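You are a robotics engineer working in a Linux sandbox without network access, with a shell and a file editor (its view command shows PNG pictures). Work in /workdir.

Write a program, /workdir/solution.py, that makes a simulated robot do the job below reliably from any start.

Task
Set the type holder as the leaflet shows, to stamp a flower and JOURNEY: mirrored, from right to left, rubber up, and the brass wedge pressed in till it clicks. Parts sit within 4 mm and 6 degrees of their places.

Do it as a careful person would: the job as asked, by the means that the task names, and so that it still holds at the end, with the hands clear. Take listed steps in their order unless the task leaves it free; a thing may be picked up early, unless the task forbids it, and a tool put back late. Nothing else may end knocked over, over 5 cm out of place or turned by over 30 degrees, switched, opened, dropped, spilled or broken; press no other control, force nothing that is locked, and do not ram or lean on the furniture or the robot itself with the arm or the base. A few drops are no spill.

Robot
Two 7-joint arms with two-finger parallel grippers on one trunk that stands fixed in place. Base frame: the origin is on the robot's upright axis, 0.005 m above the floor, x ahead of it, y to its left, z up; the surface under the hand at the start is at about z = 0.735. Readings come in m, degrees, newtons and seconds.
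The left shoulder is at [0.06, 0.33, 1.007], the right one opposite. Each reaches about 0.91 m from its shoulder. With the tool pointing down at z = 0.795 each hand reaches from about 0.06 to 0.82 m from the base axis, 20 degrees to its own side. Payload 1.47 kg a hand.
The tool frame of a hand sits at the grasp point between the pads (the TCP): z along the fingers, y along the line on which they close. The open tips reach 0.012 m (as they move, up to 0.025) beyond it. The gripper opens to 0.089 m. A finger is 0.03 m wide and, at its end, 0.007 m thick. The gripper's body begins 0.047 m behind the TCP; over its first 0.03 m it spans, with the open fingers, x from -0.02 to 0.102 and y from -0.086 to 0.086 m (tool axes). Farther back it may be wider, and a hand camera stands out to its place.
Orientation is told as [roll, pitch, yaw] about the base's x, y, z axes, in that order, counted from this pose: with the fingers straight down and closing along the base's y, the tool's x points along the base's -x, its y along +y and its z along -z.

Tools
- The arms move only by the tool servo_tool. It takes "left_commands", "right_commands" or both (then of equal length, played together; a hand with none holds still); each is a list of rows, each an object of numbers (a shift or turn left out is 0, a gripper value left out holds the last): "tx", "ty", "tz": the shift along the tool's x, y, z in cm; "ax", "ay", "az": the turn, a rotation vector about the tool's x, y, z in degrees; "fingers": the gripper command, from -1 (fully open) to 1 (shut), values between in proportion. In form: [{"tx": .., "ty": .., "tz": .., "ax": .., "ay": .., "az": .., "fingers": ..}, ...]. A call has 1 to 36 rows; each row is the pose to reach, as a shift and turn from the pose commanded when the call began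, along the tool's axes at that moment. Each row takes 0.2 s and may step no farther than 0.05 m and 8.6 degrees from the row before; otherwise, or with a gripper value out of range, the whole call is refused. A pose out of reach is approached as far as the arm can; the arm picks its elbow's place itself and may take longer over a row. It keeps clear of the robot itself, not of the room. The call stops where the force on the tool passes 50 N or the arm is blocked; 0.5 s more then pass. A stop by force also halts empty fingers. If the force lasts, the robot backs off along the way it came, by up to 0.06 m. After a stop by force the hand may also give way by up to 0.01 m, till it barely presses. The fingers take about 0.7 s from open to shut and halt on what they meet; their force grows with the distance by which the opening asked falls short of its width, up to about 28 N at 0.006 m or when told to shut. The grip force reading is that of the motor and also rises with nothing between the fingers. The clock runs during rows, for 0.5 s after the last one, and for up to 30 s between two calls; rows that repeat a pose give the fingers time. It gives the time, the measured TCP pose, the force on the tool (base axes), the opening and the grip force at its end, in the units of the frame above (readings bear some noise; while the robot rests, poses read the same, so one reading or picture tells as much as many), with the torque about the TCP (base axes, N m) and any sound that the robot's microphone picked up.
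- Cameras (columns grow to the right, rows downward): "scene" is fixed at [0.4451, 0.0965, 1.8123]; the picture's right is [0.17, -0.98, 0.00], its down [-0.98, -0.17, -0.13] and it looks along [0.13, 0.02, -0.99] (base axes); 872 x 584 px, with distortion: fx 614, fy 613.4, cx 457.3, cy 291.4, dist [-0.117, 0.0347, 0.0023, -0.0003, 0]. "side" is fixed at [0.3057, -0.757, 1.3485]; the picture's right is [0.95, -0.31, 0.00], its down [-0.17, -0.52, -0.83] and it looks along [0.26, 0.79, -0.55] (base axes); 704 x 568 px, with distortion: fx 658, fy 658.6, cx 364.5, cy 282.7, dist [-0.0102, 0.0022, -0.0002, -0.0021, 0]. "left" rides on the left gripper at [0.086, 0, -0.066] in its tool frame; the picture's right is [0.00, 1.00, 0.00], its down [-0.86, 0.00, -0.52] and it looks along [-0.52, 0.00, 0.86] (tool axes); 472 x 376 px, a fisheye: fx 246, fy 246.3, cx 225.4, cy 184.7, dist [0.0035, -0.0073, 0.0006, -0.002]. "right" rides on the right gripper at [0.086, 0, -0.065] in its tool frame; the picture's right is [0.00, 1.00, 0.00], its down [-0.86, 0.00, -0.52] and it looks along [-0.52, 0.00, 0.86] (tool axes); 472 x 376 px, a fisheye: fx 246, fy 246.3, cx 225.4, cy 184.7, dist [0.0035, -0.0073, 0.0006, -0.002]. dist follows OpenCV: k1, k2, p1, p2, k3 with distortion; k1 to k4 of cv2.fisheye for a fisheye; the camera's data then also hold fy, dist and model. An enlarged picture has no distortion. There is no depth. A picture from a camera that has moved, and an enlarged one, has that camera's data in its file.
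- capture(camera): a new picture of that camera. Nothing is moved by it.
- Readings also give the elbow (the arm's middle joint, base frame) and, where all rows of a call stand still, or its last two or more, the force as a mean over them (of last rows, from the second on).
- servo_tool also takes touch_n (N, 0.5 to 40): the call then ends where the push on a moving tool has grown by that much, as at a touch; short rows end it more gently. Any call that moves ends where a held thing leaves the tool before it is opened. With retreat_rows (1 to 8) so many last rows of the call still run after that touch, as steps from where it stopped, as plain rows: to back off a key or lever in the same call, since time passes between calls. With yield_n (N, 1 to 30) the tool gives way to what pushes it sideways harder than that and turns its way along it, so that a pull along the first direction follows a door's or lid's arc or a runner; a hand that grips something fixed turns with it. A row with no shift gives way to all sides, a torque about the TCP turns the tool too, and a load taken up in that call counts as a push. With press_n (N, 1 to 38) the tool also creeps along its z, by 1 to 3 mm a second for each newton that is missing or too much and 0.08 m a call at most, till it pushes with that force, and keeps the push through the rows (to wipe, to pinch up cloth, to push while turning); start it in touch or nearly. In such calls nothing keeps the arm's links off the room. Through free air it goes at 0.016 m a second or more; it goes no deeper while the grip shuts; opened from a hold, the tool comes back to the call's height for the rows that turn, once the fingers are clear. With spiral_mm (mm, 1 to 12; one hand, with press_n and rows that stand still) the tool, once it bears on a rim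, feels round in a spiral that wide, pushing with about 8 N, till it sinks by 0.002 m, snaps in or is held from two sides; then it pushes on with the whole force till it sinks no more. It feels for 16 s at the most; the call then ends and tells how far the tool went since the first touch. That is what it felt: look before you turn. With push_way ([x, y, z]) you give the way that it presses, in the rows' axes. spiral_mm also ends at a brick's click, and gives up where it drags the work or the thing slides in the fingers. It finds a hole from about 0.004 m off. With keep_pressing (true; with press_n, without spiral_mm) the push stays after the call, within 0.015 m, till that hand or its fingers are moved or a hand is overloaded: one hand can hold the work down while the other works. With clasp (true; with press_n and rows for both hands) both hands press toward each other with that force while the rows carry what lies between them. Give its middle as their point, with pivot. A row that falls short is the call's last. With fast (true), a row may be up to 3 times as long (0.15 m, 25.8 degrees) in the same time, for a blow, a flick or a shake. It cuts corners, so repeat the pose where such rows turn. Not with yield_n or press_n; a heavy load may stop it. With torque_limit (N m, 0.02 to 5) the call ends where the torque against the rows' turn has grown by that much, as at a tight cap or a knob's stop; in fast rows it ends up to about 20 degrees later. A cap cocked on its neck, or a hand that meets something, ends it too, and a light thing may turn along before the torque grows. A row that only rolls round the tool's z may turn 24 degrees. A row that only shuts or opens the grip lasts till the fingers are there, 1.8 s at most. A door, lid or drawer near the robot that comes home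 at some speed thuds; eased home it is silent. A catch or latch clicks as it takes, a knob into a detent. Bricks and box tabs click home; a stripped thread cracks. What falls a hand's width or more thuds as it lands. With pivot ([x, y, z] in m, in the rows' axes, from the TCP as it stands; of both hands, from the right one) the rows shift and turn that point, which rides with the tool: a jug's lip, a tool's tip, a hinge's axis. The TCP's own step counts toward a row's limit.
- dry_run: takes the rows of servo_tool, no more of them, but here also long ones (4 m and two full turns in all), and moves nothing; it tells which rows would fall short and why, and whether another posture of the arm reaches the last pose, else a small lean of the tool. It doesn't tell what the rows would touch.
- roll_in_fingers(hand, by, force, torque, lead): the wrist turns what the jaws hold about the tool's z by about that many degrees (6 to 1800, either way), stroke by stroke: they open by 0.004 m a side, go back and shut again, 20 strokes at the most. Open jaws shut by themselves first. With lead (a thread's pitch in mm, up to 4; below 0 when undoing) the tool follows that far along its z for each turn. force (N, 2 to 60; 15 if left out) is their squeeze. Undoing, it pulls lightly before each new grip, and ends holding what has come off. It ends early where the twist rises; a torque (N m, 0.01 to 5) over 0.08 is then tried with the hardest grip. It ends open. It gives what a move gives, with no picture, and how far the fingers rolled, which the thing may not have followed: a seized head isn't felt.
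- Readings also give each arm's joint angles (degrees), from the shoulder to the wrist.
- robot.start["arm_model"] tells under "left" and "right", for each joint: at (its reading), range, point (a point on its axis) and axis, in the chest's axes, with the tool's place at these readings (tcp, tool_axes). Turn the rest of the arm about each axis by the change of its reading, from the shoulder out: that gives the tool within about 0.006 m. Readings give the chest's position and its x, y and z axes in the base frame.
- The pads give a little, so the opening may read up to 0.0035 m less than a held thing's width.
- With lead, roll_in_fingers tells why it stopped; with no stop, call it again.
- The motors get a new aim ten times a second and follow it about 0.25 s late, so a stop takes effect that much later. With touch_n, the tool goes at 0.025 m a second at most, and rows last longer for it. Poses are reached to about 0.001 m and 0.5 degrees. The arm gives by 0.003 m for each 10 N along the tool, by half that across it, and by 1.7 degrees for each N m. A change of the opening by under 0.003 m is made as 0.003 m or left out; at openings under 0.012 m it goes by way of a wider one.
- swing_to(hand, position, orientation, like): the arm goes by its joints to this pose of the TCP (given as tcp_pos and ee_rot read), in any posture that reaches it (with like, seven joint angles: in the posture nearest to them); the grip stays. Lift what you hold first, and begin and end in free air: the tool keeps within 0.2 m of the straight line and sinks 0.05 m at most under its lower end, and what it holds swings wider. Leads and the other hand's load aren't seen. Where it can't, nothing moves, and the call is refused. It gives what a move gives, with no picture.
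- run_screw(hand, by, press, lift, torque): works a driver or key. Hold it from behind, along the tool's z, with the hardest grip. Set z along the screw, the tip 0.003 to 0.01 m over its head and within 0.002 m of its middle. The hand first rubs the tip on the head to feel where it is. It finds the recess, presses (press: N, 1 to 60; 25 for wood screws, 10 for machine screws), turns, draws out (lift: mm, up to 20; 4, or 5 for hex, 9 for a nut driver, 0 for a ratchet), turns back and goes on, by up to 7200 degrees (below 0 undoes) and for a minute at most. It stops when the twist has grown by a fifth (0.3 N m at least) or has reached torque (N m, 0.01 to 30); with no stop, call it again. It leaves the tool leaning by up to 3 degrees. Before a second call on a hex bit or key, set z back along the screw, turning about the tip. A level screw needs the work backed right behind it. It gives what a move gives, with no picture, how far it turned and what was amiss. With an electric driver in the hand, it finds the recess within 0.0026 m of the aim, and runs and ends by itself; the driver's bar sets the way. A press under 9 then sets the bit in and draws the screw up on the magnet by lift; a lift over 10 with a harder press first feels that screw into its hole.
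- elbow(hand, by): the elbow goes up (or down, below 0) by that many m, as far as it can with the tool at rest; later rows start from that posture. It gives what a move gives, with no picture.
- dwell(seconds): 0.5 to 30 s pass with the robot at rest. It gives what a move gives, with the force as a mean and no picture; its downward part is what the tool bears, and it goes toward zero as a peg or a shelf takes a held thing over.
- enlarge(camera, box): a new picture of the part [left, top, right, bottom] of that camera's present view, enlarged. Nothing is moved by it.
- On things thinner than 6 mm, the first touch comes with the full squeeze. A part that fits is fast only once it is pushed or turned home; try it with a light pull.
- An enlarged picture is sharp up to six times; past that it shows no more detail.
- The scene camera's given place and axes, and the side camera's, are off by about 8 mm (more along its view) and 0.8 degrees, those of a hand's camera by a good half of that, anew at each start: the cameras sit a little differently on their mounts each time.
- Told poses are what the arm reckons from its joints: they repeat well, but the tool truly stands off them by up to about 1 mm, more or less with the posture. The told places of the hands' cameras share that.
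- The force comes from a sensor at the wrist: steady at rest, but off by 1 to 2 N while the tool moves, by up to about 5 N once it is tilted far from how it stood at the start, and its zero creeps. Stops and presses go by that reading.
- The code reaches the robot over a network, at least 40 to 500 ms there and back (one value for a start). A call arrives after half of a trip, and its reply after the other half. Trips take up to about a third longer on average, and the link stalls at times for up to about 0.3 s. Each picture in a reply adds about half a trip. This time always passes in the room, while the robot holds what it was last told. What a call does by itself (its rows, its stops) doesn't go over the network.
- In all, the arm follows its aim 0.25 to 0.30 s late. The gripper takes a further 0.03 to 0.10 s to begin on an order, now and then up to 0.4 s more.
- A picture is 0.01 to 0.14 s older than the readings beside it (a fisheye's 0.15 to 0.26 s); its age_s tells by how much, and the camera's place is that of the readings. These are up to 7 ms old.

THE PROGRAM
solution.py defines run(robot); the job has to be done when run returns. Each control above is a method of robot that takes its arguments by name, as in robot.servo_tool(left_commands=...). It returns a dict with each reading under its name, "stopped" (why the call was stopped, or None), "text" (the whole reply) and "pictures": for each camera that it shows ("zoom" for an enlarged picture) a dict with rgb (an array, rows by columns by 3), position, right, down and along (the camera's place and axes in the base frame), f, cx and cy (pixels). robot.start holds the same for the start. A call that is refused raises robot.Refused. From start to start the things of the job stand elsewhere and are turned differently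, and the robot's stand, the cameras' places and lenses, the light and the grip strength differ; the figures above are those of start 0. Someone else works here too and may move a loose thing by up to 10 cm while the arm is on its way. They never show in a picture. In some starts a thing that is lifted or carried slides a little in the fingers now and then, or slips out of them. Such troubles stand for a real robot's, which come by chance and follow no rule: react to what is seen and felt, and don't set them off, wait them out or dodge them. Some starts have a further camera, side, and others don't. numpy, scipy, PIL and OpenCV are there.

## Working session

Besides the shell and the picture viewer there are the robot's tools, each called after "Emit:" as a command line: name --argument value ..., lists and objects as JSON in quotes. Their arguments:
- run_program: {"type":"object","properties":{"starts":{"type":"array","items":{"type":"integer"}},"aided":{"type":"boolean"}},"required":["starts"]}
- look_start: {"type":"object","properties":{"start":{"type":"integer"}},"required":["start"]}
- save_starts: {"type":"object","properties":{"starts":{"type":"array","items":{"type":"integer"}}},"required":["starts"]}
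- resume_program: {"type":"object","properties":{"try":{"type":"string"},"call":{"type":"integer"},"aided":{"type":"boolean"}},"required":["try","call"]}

Start 0 reads:
time_s: 0.0
left_tcp_pos: [0.4132, 0.371, 1.024]
left_ee_rot: [0.0, 0.0, 0.0]
left_force: [0.0, 0.0, 0.0]
left_moment: [0.0, 0.0, 0.0]
left_finger_gap: 0.0889
left_grasp_force: 0.0
left_joint angles: [-42.3, -28.1, 29.3, 130.4, 13.8, 74.9, 160.4]
left_elbow: [0.005, 0.245, 1.2869]
right_tcp_pos: [0.4628, -0.0168, 1.0704]
right_ee_rot: [0.0, 0.0, 0.0]
right_force: [0.0, 0.0, 0.0]
right_moment: [0.0, 0.0, 0.0]
right_finger_gap: 0.0889
right_grasp_force: 0.1
right_joint angles: [24.6, 6.4, 14.3, 92.5, -1.6, 81.3, -140.9]
right_elbow: [0.1301, -0.2839, 1.293]
chest position: [-0.0002, 0.0, 1.0071]
chest axes: [[1.0, -0.0002, 0.0], [0.0002, 1.0, 0.0], [0.0, 0.0, 1.0]]
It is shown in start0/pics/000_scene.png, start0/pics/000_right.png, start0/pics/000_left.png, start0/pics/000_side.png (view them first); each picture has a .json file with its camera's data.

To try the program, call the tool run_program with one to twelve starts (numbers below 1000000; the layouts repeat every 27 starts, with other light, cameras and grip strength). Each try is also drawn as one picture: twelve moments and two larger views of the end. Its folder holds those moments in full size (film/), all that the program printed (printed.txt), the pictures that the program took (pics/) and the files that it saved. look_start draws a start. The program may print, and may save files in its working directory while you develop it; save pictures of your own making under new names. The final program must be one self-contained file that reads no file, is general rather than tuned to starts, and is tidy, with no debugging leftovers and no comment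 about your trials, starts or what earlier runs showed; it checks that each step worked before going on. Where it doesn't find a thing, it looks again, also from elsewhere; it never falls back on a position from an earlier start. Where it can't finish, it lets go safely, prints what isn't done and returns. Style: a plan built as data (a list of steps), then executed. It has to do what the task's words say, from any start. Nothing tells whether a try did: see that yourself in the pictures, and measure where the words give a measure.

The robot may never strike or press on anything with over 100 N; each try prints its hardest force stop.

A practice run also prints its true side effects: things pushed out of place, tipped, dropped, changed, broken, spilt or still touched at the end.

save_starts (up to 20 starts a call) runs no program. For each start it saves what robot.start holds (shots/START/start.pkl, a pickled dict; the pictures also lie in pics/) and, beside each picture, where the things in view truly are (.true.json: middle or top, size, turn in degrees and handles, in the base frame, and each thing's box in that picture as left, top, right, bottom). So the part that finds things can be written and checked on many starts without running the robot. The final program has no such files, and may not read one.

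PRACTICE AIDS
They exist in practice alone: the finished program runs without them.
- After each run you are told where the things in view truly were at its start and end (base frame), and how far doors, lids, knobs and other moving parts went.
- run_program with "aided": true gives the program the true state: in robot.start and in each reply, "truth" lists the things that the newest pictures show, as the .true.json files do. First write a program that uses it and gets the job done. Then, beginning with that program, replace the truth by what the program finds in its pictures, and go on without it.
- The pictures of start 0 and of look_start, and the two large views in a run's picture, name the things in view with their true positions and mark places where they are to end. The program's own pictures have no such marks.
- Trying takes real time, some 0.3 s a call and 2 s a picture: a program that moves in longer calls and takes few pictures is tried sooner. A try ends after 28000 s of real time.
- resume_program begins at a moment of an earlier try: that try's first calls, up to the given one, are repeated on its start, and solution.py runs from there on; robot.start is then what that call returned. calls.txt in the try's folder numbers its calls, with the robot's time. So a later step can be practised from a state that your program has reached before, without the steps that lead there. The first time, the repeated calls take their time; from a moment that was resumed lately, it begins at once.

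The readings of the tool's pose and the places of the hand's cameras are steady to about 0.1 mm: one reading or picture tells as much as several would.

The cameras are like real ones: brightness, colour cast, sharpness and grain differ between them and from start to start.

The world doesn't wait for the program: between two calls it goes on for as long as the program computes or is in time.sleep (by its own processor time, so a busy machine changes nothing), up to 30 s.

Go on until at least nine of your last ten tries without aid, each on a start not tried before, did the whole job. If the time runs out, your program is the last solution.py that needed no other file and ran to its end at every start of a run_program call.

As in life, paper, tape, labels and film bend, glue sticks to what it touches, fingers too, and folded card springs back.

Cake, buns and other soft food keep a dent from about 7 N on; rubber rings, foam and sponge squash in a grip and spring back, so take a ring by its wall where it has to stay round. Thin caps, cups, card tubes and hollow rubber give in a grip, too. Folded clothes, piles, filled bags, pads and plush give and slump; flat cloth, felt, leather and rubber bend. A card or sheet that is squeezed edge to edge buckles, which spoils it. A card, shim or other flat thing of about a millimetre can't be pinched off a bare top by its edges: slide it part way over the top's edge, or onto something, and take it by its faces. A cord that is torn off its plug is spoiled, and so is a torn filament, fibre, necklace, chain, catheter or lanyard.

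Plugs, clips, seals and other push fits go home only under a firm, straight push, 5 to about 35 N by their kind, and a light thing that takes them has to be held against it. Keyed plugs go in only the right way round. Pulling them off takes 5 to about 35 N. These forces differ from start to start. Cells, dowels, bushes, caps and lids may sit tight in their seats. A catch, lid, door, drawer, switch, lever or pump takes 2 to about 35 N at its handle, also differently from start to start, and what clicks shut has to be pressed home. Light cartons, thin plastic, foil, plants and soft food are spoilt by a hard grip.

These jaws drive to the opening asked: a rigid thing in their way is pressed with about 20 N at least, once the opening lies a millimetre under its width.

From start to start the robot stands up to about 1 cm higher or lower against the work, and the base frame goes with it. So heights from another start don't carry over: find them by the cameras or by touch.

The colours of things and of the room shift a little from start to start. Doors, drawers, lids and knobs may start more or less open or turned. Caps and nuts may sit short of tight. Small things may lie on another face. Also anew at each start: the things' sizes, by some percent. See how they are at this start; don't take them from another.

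```bash
cd /workdir; ls -laR . | head -50; for f in start0/pics/*.json; do echo $f; cat $f; echo; done; nproc; python3 -c "import cv2, scipy, numpy; print(cv2.__version__, scipy.__version__, numpy.__version__)"
```

```text
.:
total 16
drwxr-xr-x  4 agent agent 4096 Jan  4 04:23 .
drwxr-xr-x 22 root  root  4096 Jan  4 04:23 ..
drwxr-xr-x  2 agent agent 4096 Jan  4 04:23 pics
drwxr-xr-x  3 agent agent 4096 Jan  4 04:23 start0

./pics:
total 8
drwxr-xr-x 2 agent agent 4096 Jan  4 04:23 .
drwxr-xr-x 4 agent agent 4096 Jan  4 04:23 ..

./start0:
total 12
drwxr-xr-x 3 agent agent 4096 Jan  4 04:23 .
drwxr-xr-x 4 agent agent 4096 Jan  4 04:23 ..
drwxr-xr-x 2 agent agent 4096 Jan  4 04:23 pics

./start0/pics:
total 1576
drwxr-xr-x 2 agent agent   4096 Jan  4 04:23 .
drwxr-xr-x 3 agent agent   4096 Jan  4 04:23 ..
-rw-r--r-- 1 agent agent    271 Jan  1  1970 000_left.json
-rw-r--r-- 1 agent agent 227015 Jan  1  1970 000_left.png
-rw-r--r-- 1 agent agent    269 Jan  1  1970 000_right.json
-rw-r--r-- 1 agent agent 252129 Jan  1  1970 000_right.png
-rw-r--r-- 1 agent agent    275 Jan  1  1970 000_scene.json
-rw-r--r-- 1 agent agent 587916 Jan  1  1970 000_scene.png
-rw-r--r-- 1 agent agent    275 Jan  1  1970 000_side.json
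-rw-r--r-- 1 agent agent 515409 Jan  1  1970 000_side.png
start0/pics/000_left.json
{"position": [0.3265, 0.372, 1.0898], "right": [0.0017, 1.0, 0.0005], "down": [0.8565, -0.0017, 0.5163], "along": [0.5163, -0.0005, -0.8565], "f": 246.0, "cx": 225.4, "cy": 184.7, "fy": 246.3, "dist": [0.0035, -0.0073, 0.0006, -0.002], "model": "fisheye", "age_s": 0.241}
start0/pics/000_right.json
{"position": [0.3766, -0.0162, 1.1362], "right": [0.0013, 1.0, -0.0005], "down": [0.856, -0.001, 0.517], "along": [0.517, -0.0011, -0.856], "f": 246.0, "cx": 225.4, "cy": 184.7, "fy": 246.3, "dist": [0.0035, -0.0073, 0.0006, -0.002], "model": "fisheye", "age_s": 0.243}
start0/pics/000_scene.json
{"position": [0.4451, 0.0965, 1.8123], "right": [0.1739, -0.9848, 0.0], "down": [-0.9759, -0.1723, -0.1337], "along": [0.1317, 0.0232, -0.991], "f": 614.0, "cx": 457.3, "cy": 291.4, "fy": 613.4, "dist": [-0.117, 0.0347, 0.0023, -0.0003, 0], "model": "radial", "age_s": 0.073}
start0/pics/000_side.json
{"position": [0.3057, -0.757, 1.3485], "right": [0.9511, -0.3087, 0.0], "down": [-0.17, -0.5237, -0.8348], "along": [0.2577, 0.794, -0.5505], "f": 658.0, "cx": 364.5, "cy": 282.7, "fy": 658.6, "dist": [-0.0102, 0.0022, -0.0002, -0.0021, 0], "model": "radial", "age_s": 0.066}
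2
4.12.0 1.16.1 2.3.5
```

View /workdir/start0/pics/000_scene.png

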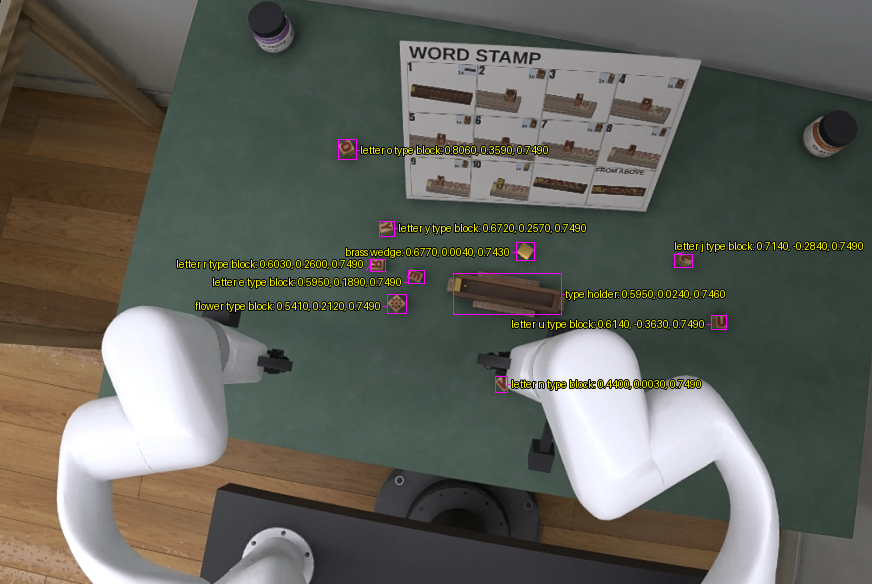

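View /workdir/start0/pics/000_right.png

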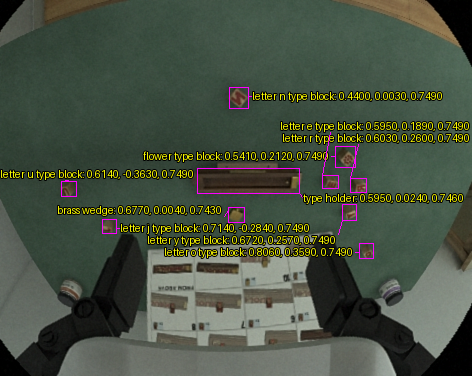

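View /workdir/start0/pics/000_left.png

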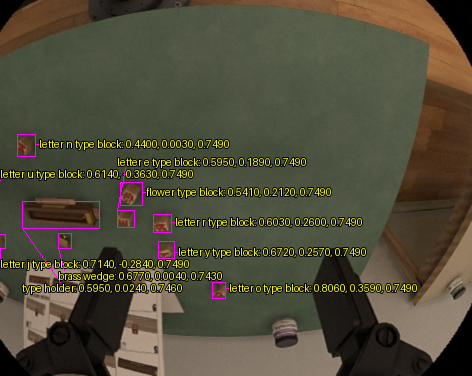

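View /workdir/start0/pics/000_side.png

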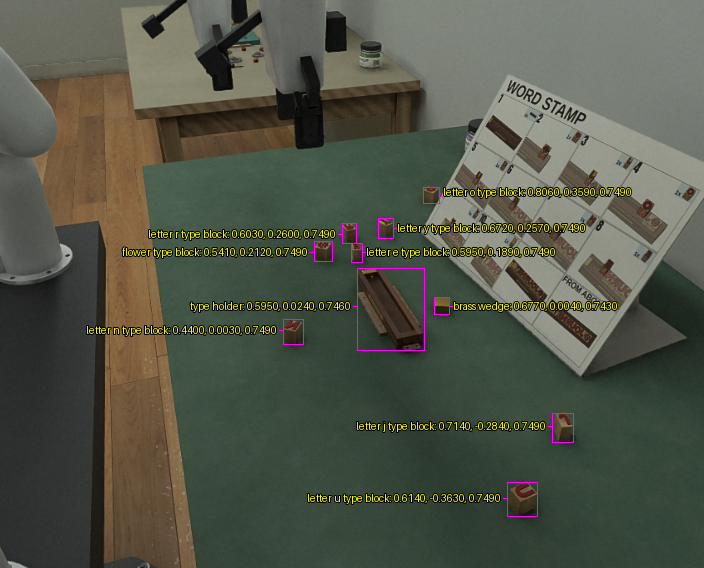

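Emit:
save_starts --starts '[0,1,2,3,4,5,6,7,8,9,10,11,12,13,14,15,16,17,18,19]'

```text
shots/0: start.pkl, pics/000_scene.true.json, pics/000_right.true.json, pics/000_left.true.json, pics/000_side.true.json
shots/1: start.pkl, pics/000_scene.true.json, pics/000_right.true.json, pics/000_left.true.json, pics/000_side.true.json
shots/2: start.pkl, pics/000_scene.true.json, pics/000_right.true.json, pics/000_left.true.json, pics/000_side.true.json
shots/3: start.pkl, pics/000_scene.true.json, pics/000_right.true.json, pics/000_left.true.json, pics/000_side.true.json
shots/4: start.pkl, pics/000_scene.true.json, pics/000_right.true.json, pics/000_left.true.json, pics/000_side.true.json
shots/5: start.pkl, pics/000_scene.true.json, pics/000_right.true.json, pics/000_left.true.json, pics/000_side.true.json
shots/6: start.pkl, pics/000_scene.true.json, pics/000_right.true.json, pics/000_left.true.json, pics/000_side.true.json
shots/7: start.pkl, pics/000_scene.true.json, pics/000_right.true.json, pics/000_left.true.json, pics/000_side.true.json
shots/8: start.pkl, pics/000_scene.true.json, pics/000_right.true.json, pics/000_left.true.json, pics/000_side.true.json
shots/9: start.pkl, pics/000_scene.true.json, pics/000_right.true.json, pics/000_left.true.json, pics/000_side.true.json
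shots/10: start.pkl, pics/000_scene.true.json, pics/000_right.true.json, pics/000_left.true.json, pics/000_side.true.json
shots/11: start.pkl, pics/000_scene.true.json, pics/000_right.true.json, pics/000_left.true.json, pics/000_side.true.json
shots/12: start.pkl, pics/000_scene.true.json, pics/000_right.true.json, pics/000_left.true.json, pics/000_side.true.json
shots/13: start.pkl, pics/000_scene.true.json, pics/000_right.true.json, pics/000_left.true.json, pics/000_side.true.json
shots/14: start.pkl, pics/000_scene.true.json, pics/000_right.true.json, pics/000_left.true.json, pics/000_side.true.json
shots/15: start.pkl, pics/000_scene.true.json, pics/000_right.true.json, pics/000_left.true.json, pics/000_side.true.json
shots/16: start.pkl, pics/000_scene.true.json, pics/000_right.true.json, pics/000_left.true.json, pics/000_side.true.json
shots/17: start.pkl, pics/000_scene.true.json, pics/000_right.true.json, pics/000_left.true.json, pics/000_side.true.json
shots/18: start.pkl, pics/000_scene.true.json, pics/000_right.true.json, pics/000_left.true.json, pics/000_side.true.json
shots/19: start.pkl, pics/000_scene.true.json, pics/000_right.true.json, pics/000_left.true.json, pics/000_side.true.json
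```

```bash
cd /workdir; cat > solution.py <<'EOF'
import pickle, numpy as np
from PIL import Image
def run(robot):
    print(robot.start.keys())
    for k,v in robot.start.items():
        if k not in ('pictures',): print(k, v)
    for k,v in robot.start['pictures'].items():
        print(k, {a:(b if a!='rgb' else b.shape) for a,b in v.items()})
    for box in ([395,35,705,215],[400,55,550,160],[540,60,700,170],[400,140,530,215],[520,150,660,220],[440,235,575,325],[360,215,440,320]):
        r = robot.enlarge(camera='scene', box=box)
        print({a:(b if a!='rgb' else b.shape) for a,b in r['pictures']['zoom'].items()})
    print(r['text'])
    for box in ([330,255,460,360],[480,200,704,380],[420,100,620,300]):
        r = robot.enlarge(camera='side', box=box)
    r = robot.enlarge(camera='right', box=[190,150,310,235])
    print({a:(b if a!='rgb' else b.shape) for a,b in r['pictures']['zoom'].items()})
    print(r['text'])
EOF
```

```text
(no output)
```

Emit:
run_program --starts '[0]' --aided true

```text
start 0: the program ran to its end; ended at 2 s after 11 calls; force stops 0; side effects: none; picture: runs/002_start0/film.png
truly, at the start (base frame, m): flower type block middle [0.541, 0.212, 0.749], turned 144.0 degrees; letter j type block middle [0.714, -0.284, 0.749], turned 168.0 degrees; letter o type block middle [0.806, 0.359, 0.749], turned 40.0 degrees; letter u type block middle [0.614, -0.363, 0.749], turned -81.0 degrees; letter r type block middle [0.603, 0.26, 0.749], turned -172.0 degrees; letter n type block middle [0.44, 0.003, 0.749], turned 143.0 degrees; letter e type block middle [0.595, 0.189, 0.749], turned -11.0 degrees; letter y type block middle [0.672, 0.257, 0.749], turned -154.0 degrees; brass wedge middle [0.677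, 0.004, 0.743], turned -26.0 degrees; type holder middle [0.595, 0.024, 0.746], turned -89.0 degrees
truly, at the end (base frame, m): flower type block middle [0.541, 0.212, 0.749], turned 144.0 degrees; letter j type block middle [0.714, -0.284, 0.749], turned 168.0 degrees; letter o type block middle [0.806, 0.359, 0.749], turned 40.0 degrees; letter u type block middle [0.614, -0.363, 0.749], turned -81.0 degrees; letter r type block middle [0.603, 0.26, 0.749], turned -172.0 degrees; letter n type block middle [0.44, 0.003, 0.749], turned 143.0 degrees; letter e type block middle [0.595, 0.189, 0.749], turned -11.0 degrees; letter y type block middle [0.672, 0.257, 0.749], turned -154.0 degrees; brass wedge middle [0.677, 0.004, 0.743], turned -26.0 degrees; type holder middle [0.595, 0.024, 0.746], turned -89.0 degrees
rray([ 0.3057, -0.757 ,  1.3485]), 'right': array([ 0.9511, -0.3087,  0.    ]), 'down': array([-0.17  , -0.5237, -0.8348]), 'along': array([ 0.2577,  0.794 , -0.5505]), 'f': 658.0, 'cx': 364.5, 'cy': 282.7, 'fy': 658.6, 'dist': array([-0.0102,  0.0022, -0.0002, -0.0021,  0.    ]), 'model': 'radial', 'age_s': 0.066, 'rgb': (568, 704, 3)}
{'position': array([0.4451, 0.0965, 1.8123]), 'right': array([ 0.1739, -0.9848,  0.    ]), 'down': array([-0.9759, -0.1723, -0.1337]), 'along': array([ 0.1317,  0.0232, -0.991 ]), 'f': 1662.7, 'cx': 172.5, 'cy': 758.4, 'age_s': 0.087, 'rgb': (583, 872, 3)}
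{'position': array([0.4451, 0.0965, 1.8123]), 'right': array([ 0.1739, -0.9848,  0.    ]), 'down': array([-0.9759, -0.1723, -0.1337]), 'along': array([ 0.1317,  0.0232, -0.991 ]), 'f': 3265.3, 'cx': 339.2, 'cy': 1287.8, 'age_s': 0.104, 'rgb': (583, 872, 3)}
{'position': array([0.4451, 0.0965, 1.8123]), 'right': array([ 0.1739, -0.9848,  0.    ]), 'down': array([-0.9759, -0.1723, -0.1337]), 'along': array([ 0.1317,  0.0232, -0.991 ]), 'f': 3028.3, 'cx': -390.7, 'cy': 1187.6, 'age_s': 0.044, 'rgb': (583, 872, 3)}
{'position': array([0.4451, 0.0965, 1.8123]), 'right': array([ 0.1739, -0.9848,  0.    ]), 'down': array([-0.9759, -0.1723, -0.1337]), 'along': array([ 0.1317,  0.0232, -0.991 ]), 'f': 4078.5, 'cx': 384.0, 'cy': 1055.0, 'age_s': 0.051, 'rgb': (583, 872, 3)}
{'position': array([0.4451, 0.0965, 1.8123]), 'right': array([ 0.1739, -0.9848,  0.    ]), 'down': array([-0.9759, -0.1723, -0.1337]), 'along': array([ 0.1317,  0.0232, -0.991 ]), 'f': 3718.8, 'cx': -381.4, 'cy': 947.0, 'age_s': 0.058, 'rgb': (583, 872, 3)}
{'position': array([0.4451, 0.0965, 1.8123]), 'right': array([ 0.1739, -0.9848,  0.    ]), 'down': array([-0.9759, -0.1723, -0.1337]), 'along': array([ 0.1317,  0.0232, -0.991 ]), 'f': 3944.0, 'cx': 111.4, 'cy': 365.9, 'age_s': 0.076, 'rgb': (583, 872, 3)}
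{'position': array([0.4451, 0.0965, 1.8123]), 'right': array([ 0.1739, -0.9848,  0.    ]), 'down': array([-0.9759, -0.1723, -0.1337]), 'along': array([ 0.1317,  0.0232, -0.991 ]), 'f': 3392.4, 'cx': 753.8, 'cy': 424.9, 'age_s': 0.083, 'rgb': (583, 872, 3)}
5.53 times; it has an f, cx and cy of its own
{'position': array([ 0.3766, -0.0162,  1.1362]), 'right': array([ 1.1e-03,  1.0e+00, -5.0e-04]), 'down': array([ 8.56e-01, -8.00e-04,  5.17e-01]), 'along': array([ 0.517, -0.001, -0.856]), 'f': 924.3, 'cx': 135.7, 'cy': 204.1, 'age_s': 0.248, 'rgb': (472, 472, 3)}
3.76 times; it has an f, cx and cy of its own
```

```bash
cd /workdir; ls -R runs | head -60; cat runs/002_start0/printed.txt | head -c 9000; cat runs/002_start0/calls.txt; cat shots/0/pics/000_scene.true.json
```

```text
runs:
002_start0

runs/002_start0:
calls.txt
film
film.png
pics
printed.txt
solution.py

runs/002_start0/film:
00_0s.png
01_0s.png
02_0s.png
03_0s.png
04_0s.png
05_0s.png
06_2s.png
07_2s.png
08_2s.png
09_2s.png
10_2s.png
11_2s.png

runs/002_start0/pics:
000_left.json
000_left.png
000_right.json
000_right.png
000_scene.json
000_scene.png
000_side.json
000_side.png
001_zoom.json
001_zoom.png
002_zoom.json
002_zoom.png
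003_zoom.json
003_zoom.png
004_zoom.json
004_zoom.png
005_zoom.json
005_zoom.png
006_zoom.json
006_zoom.png
007_zoom.json
007_zoom.png
008_zoom.json
008_zoom.png
009_zoom.json
009_zoom.png
010_zoom.json
010_zoom.png
011_zoom.json
011_zoom.png
dict_keys(['stopped', 'text', 'time_s', 'left_tcp_pos', 'left_ee_rot', 'left_force', 'left_moment', 'left_finger_gap', 'left_grasp_force', 'left_joint angles', 'left_elbow', 'right_tcp_pos', 'right_ee_rot', 'right_force', 'right_moment', 'right_finger_gap', 'right_grasp_force', 'right_joint angles', 'right_elbow', 'chest position', 'chest axes', 'truth', 'pictures', 'arm_model'])
stopped None
text time_s: 0.0
left_tcp_pos: [0.4132, 0.371, 1.024]
left_ee_rot: [0.0, 0.0, 0.0]
left_force: [0.0, 0.0, 0.0]
left_moment: [0.0, 0.0, 0.0]
left_finger_gap: 0.0889
left_grasp_force: 0.0
left_joint angles: [-42.3, -28.1, 29.3, 130.4, 13.8, 74.9, 160.4]
left_elbow: [0.005, 0.245, 1.2869]
right_tcp_pos: [0.4628, -0.0168, 1.0704]
right_ee_rot: [0.0, 0.0, 0.0]
right_force: [0.0, 0.0, 0.0]
right_moment: [0.0, 0.0, 0.0]
right_finger_gap: 0.0889
right_grasp_force: 0.1
right_joint angles: [24.6, 6.4, 14.3, 92.5, -1.6, 81.3, -140.9]
right_elbow: [0.1301, -0.2839, 1.293]
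chest position: [-0.0002, 0.0, 1.0071]
chest axes: [[1.0, -0.0002, 0.0], [0.0002, 1.0, 0.0], [0.0, 0.0, 1.0]]
time_s 0.0
left_tcp_pos [0.4132, 0.371, 1.024]
left_ee_rot [0.0, 0.0, 0.0]
left_force [0.0, 0.0, 0.0]
left_moment [0.0, 0.0, 0.0]
left_finger_gap 0.0889
left_grasp_force 0.0
left_joint angles [-42.3, -28.1, 29.3, 130.4, 13.8, 74.9, 160.4]
left_elbow [0.005, 0.245, 1.2869]
right_tcp_pos [0.4628, -0.0168, 1.0704]
right_ee_rot [0.0, 0.0, 0.0]
right_force [0.0, 0.0, 0.0]
right_moment [0.0, 0.0, 0.0]
right_finger_gap 0.0889
right_grasp_force 0.1
right_joint angles [24.6, 6.4, 14.3, 92.5, -1.6, 81.3, -140.9]
right_elbow [0.1301, -0.2839, 1.293]
chest position [-0.0002, 0.0, 1.0071]
chest axes [[1.0, -0.0002, 0.0], [0.0002, 1.0, 0.0], [0.0, 0.0, 1.0]]
truth [{'name': 'flower type block', 'centre': [0.541, 0.212, 0.749], 'size': [0.023, 0.023, 0.027], 'yaw': 144.0, 'tilt': 0, 'foot_top_z': [0.735, 0.762]}, {'name': 'letter j type block', 'centre': [0.714, -0.284, 0.749], 'size': [0.014, 0.023, 0.027], 'yaw': 168.0, 'tilt': 0, 'foot_top_z': [0.735, 0.762]}, {'name': 'letter o type block', 'centre': [0.806, 0.359, 0.749], 'size': [0.022, 0.023, 0.027], 'yaw': 40.0, 'tilt': 0, 'foot_top_z': [0.735, 0.762]}, {'name': 'letter u type block', 'centre': [0.614, -0.363, 0.749], 'size': [0.019, 0.023, 0.027], 'yaw': -81.0, 'tilt': 0, 'foot_top_z': [0.735, 0.762]}, {'name': 'letter r type block', 'centre': [0.603, 0.26, 0.749], 'size': [0.018, 0.023, 0.027], 'yaw': -172.0, 'tilt': 0, 'foot_top_z': [0.735, 0.762]}, {'name': 'letter n type block', 'centre': [0.44, 0.003, 0.749], 'size': [0.02, 0.023, 0.027], 'yaw': 143.0, 'tilt': 0, 'foot_top_z': [0.735, 0.762]}, {'name': 'letter e type block', 'centre': [0.595, 0.189, 0.749], 'size': [0.015, 0.023, 0.027], 'yaw': -11.0, 'tilt': 0, 'foot_top_z':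 [0.735, 0.762]}, {'name': 'letter y type block', 'centre': [0.672, 0.257, 0.749], 'size': [0.017, 0.023, 0.027], 'yaw': -154.0, 'tilt': 0, 'foot_top_z': [0.735, 0.762]}, {'name': 'brass wedge', 'centre': [0.677, 0.004, 0.743], 'size': [0.015, 0.023, 0.022], 'yaw': -26.0, 'tilt': 90, 'foot_top_z': [0.735, 0.75]}, {'name': 'type holder', 'centre': [0.595, 0.024, 0.746], 'size': [0.187, 0.041, 0.022], 'yaw': -89.0, 'tilt': 0, 'foot_top_z': [0.735, 0.757]}]
arm_model {'left': {'at': [-42.33, -28.05, 29.34, 130.39, 13.79, 74.95, 160.38], 'range': [[-175.0, 175.0], [-116.0, 118.0], [-175.0, 175.0], [-3.0, 181.0], [-175.0, 175.0], [-95.0, 178.0], [-175.0, 175.0]], 'point': [[0.06, 0.33, 0.0], [0.06, 0.33, 0.0], [-0.0419, 0.2372, 0.2586], [0.0053, 0.2454, 0.2801], [0.3415, 0.3454, 0.2638], [0.3415, 0.3454, 0.2638], [0.4131, 0.3709, 0.1668]], 'axis': [[0.0, 0.0, -1.0], [-0.6733, 0.7393, 0.0], [0.3477, 0.3166, -0.8825], [-0.2672, 0.9357, 0.2304], [-0.9098, -0.3238, 0.2597], [-0.3352, 0.9421, 0.0003], [0.0001, -0.0003, 1.0]], 'slides': [False, False, False, False, False, False, False], 'tcp': [0.4131, 0.371, 0.017], 'tool_axes': [[-1.0, 0.0007, 0.0001], [0.0007, 1.0, 0.0003], [-0.0001, 0.0003, -1.0]]}, 'right': {'at': [24.6, 6.38, 14.31, 92.54, -1.64, 81.29, -140.89], 'range': [[-175.0, 175.0], [-116.0, 118.0], [-175.0, 175.0], [-3.0, 181.0], [-175.0, 175.0], [-95.0, 178.0], [-175.0, 175.0]], 'point': [[0.06, -0.33, 0.0], [0.06, -0.33, 0.0], [0.0896, -0.3165, 0.2912], [0.1301, -0.2836, 0.2855], [0.4034, -0.0645, 0.3102], [0.4034, -0.0645, 0.3102], [0.4625, -0.0167, 0.2132]], 'axis': [[0.0, 0.0, 1.0], [-0.4164, 0.9092, 0.0], [0.101, 0.0462, 0.9938], [-0.6268, 0.7787, 0.0274], [0.7674, 0.623, -0.1515], [-0.6304, 0.7763, -0.0009], [0.0006, -0.0007, -1.0]], 'slides': [False, False, False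, False, False, False, False], 'tcp': [0.4626, -0.0167, 0.0634], 'tool_axes': [[-1.0, 0.0006, -0.0006], [0.0006, 1.0, -0.0007], [0.0006, -0.0007, -1.0]]}}
scene {'position': array([0.4451, 0.0965, 1.8123]), 'right': array([ 0.1739, -0.9848,  0.    ]), 'down': array([-0.9759, -0.1723, -0.1337]), 'along': array([ 0.1317,  0.0232, -0.991 ]), 'f': 614.0, 'cx': 457.3, 'cy': 291.4, 'fy': 613.4, 'dist': array([-0.117 ,  0.0347,  0.0023, -0.0003,  0.    ]), 'model': 'radial', 'age_s': 0.073, 'rgb': (584, 872, 3)}
right {'position': array([ 0.3766, -0.0162,  1.1362]), 'right': array([ 1.3e-03,  1.0e+00, -5.0e-04]), 'down': array([ 0.856, -0.001,  0.517]), 'along': array([ 0.517 , -0.0011, -0.856 ]), 'f': 246.0, 'cx': 225.4, 'cy': 184.7, 'fy': 246.3, 'dist': array([ 0.0035, -0.0073,  0.0006, -0.002 ]), 'model': 'fisheye', 'age_s': 0.243, 'rgb': (376, 472, 3)}
left {'position': array([0.3265, 0.372 , 1.0898]), 'right': array([1.7e-03, 1.0e+00, 5.0e-04]), 'down': array([ 0.8565, -0.0017,  0.5163]), 'along': array([ 5.163e-01, -5.000e-04, -8.565e-01]), 'f': 246.0, 'cx': 225.4, 'cy': 184.7, 'fy': 246.3, 'dist': array([ 0.0035, -0.0073,  0.0006, -0.002 ]), 'model': 'fisheye', 'age_s': 0.241, 'rgb': (376, 472, 3)}
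side {'position': array([ 0.3057, -0.757 ,  1.3485]), 'right': array([ 0.9511, -0.3087,  0.    ]), 'down': array([-0.17  , -0.5237, -0.8348]), 'along': array([ 0.2577,  0.794 , -0.5505]), 'f': 658.0, 'cx': 364.5, 'cy': 282.7, 'fy': 658.6, 'dist': array([-0.0102,  0.0022, -0.0002, -0.0021,  0.    ]), 'model': 'radial', 'age_s': 0.066, 'rgb': (568, 704, 3)}
{'position': array([0.4451, 0.0965, 1.8123]), 'right': array([ 0.1739, -0.9848,  0.    ]), 'down': array([-0.9759, -0.1723, -0.1337]), 'along': array([ 0.1317,  0.0232, -0.991 ]), 'f': 1662.7, 'cx': 172.5, 'cy': 758.4, 'age_s': 0.087, 'rgb': (583, 872, 3)}
{'position': array([0.4451, 0.0965, 1.8123]), 'right': array([ 0.1739, -0.9848,  0.    ]), 'down': array([-0.9759, -0.1723, -0.1337]), 'along': array([ 0.1317,  0.0232, -0.991 ]), 'f': 3265.3, 'cx': 339.2, 'cy': 1287.8, 'age_s': 0.104, 'rgb': (583, 872, 3)}
{'position': array([0.4451, 0.0965, 1.8123]), 'right': array([ 0.1739, -0.9848,  0.    ]), 'down': array([-0.9759, -0.1723, -0.1337]), 'along': array([ 0.1317,  0.0232, -0.991 ]), 'f': 3028.3, 'cx': -390.7, 'cy': 1187.6, 'age_s': 0.044, 'rgb': (583, 872, 3)}
{'position': array([0.4451, 0.0965, 1.8123]), 'right': array([ 0.1739, -0.9848,  0.    ]), 'down': array([-0.9759, -0.1723, -0.1337]), 'along': array([ 0.1317,  0.0232, -0.991 ]), 'f': 4078.5, 'cx': 384.0, 'cy': 1055.0, 'age_s': 0.051, 'rgb': (583, 872, 3)}
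{'position': array([0.4451, 0.0965, 1.8123]), 'right': array([ 0.1739, -0.9848,  0.    ]), 'down': array([-0.9759, -0.1723, -0.1337]), 'along': array([ 0.1317,  0.0232, -0.991 ]), 'f': 3718.8, 'cx': -381.4, 'cy': 947.0, 'age_s': 0.058, 'rgb': (583, 872, 3)}
{'position': array([0.4451, 0.0965, 1.8123]), 'right': array([ 0.1739, -0.9848,  0.    ]), 'down': array([-0.9759, -0.1723, -0.1337]), 'along': array([ 0.1317,  0.0232, -0.991 ]), 'f': 3944.0, 'cx': 111.4, 'cy': 365.9, 'age_s': 0.076, 'rgb': (583, 872, 3)}
{'position': array([0.4451, 0.0965, 1.8123]), 'right': array([ 0.1739, -0.9848,  0.    ]), 'down': array([-0.9759, -0.1723, -0.1337]), 'along': array([ 0.1317,  0.0232, -0.991 ]), 'f': 3392.4, 'cx': 753.8, 'cy': 424.9, 'age_s': 0.083, 'rgb': (583, 872, 3)}
5.53 times; it has an f, cx and cy of its own
{'position': array([ 0.3766, -0.0162,  1.1362]), 'right': array([ 1.1e-03,  1.0e+00, -5.0e-04]), 'down': array([ 8.56e-01, -8.00e-04,  5.17e-01]), 'along': array([ 0.517, -0.001, -0.856]), 'f': 924.3, 'cx': 135.7, 'cy': 204.1, 'age_s': 0.248, 'rgb': (472, 472, 3)}
3.76 times; it has an f, cx and cy of its own
1 0.1 s enlarge
2 0.2 s enlarge
3 0.4 s enlarge
4 0.5 s enlarge
5 0.7 s enlarge
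6 0.8 s enlarge
7 0.9 s enlarge
8 1.1 s enlarge
9 1.2 s enlarge
10 1.4 s enlarge
11 1.5 s enlarge
{"time_s": 0.0, "things": [{"name": "flower type block", "centre": [0.541, 0.212, 0.749], "size": [0.023, 0.023, 0.027], "yaw": 144.0, "tilt": 0, "foot_top_z": [0.735, 0.762], "box": [387, 294, 406, 313]}, {"name": "letter j type block", "centre": [0.714, -0.284, 0.749], "size": [0.014, 0.023, 0.027], "yaw": 168.0, "tilt": 0, "foot_top_z": [0.735, 0.762], "box": [674, 254, 692, 267]}, {"name": "letter o type block", "centre": [0.806, 0.359, 0.749], "size": [0.022, 0.023, 0.027], "yaw": 40.0, "tilt": 0, "foot_top_z": [0.735, 0.762], "box": [338, 139, 356, 159]}, {"name": "letter u type block", "centre": [0.614, -0.363, 0.749], "size": [0.019, 0.023, 0.027], "yaw": -81.0, "tilt": 0, "foot_top_z": [0.735, 0.762], "box": [711, 315, 726, 329]}, {"name": "letter r type block", "centre": [0.603, 0.26, 0.749], "size": [0.018, 0.023, 0.027], "yaw": -172.0, "tilt": 0, "foot_top_z": [0.735, 0.762], "box": [370, 259, 385, 271]}, {"name": "letter n type block", "centre": [0.44, 0.003, 0.749], "size": [0.02, 0.023, 0.027], "yaw": 143.0, "tilt": 0, "foot_top_z": [0.735, 0.762], "box": [495, 376, 507, 392]}, {"name": "letter e type block", "centre": [0.595, 0.189, 0.749], "size": [0.015, 0.023, 0.027], "yaw": -11.0, "tilt": 0, "foot_top_z": [0.735, 0.762], "box": [408, 270, 424, 283]}, {"name": "letter y type block", "centre": [0.672, 0.257, 0.749], "size": [0.017, 0.023, 0.027], "yaw": -154.0, "tilt": 0, "foot_top_z": [0.735, 0.762], "box": [379, 221, 394, 236]}, {"name": "brass wedge", "centre": [0.677, 0.004, 0.743], "size": [0.015, 0.023, 0.022], "yaw": -26.0, "tilt": 90, "foot_top_z": [0.735, 0.75], "box": [516, 242, 534, 260]}, {"name": "type holder", "centre": [0.595, 0.024, 0.746],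 "size": [0.187, 0.041, 0.022], "yaw": -89.0, "tilt": 0, "foot_top_z": [0.735, 0.757], "box": [453, 273, 561, 314]}]}
```

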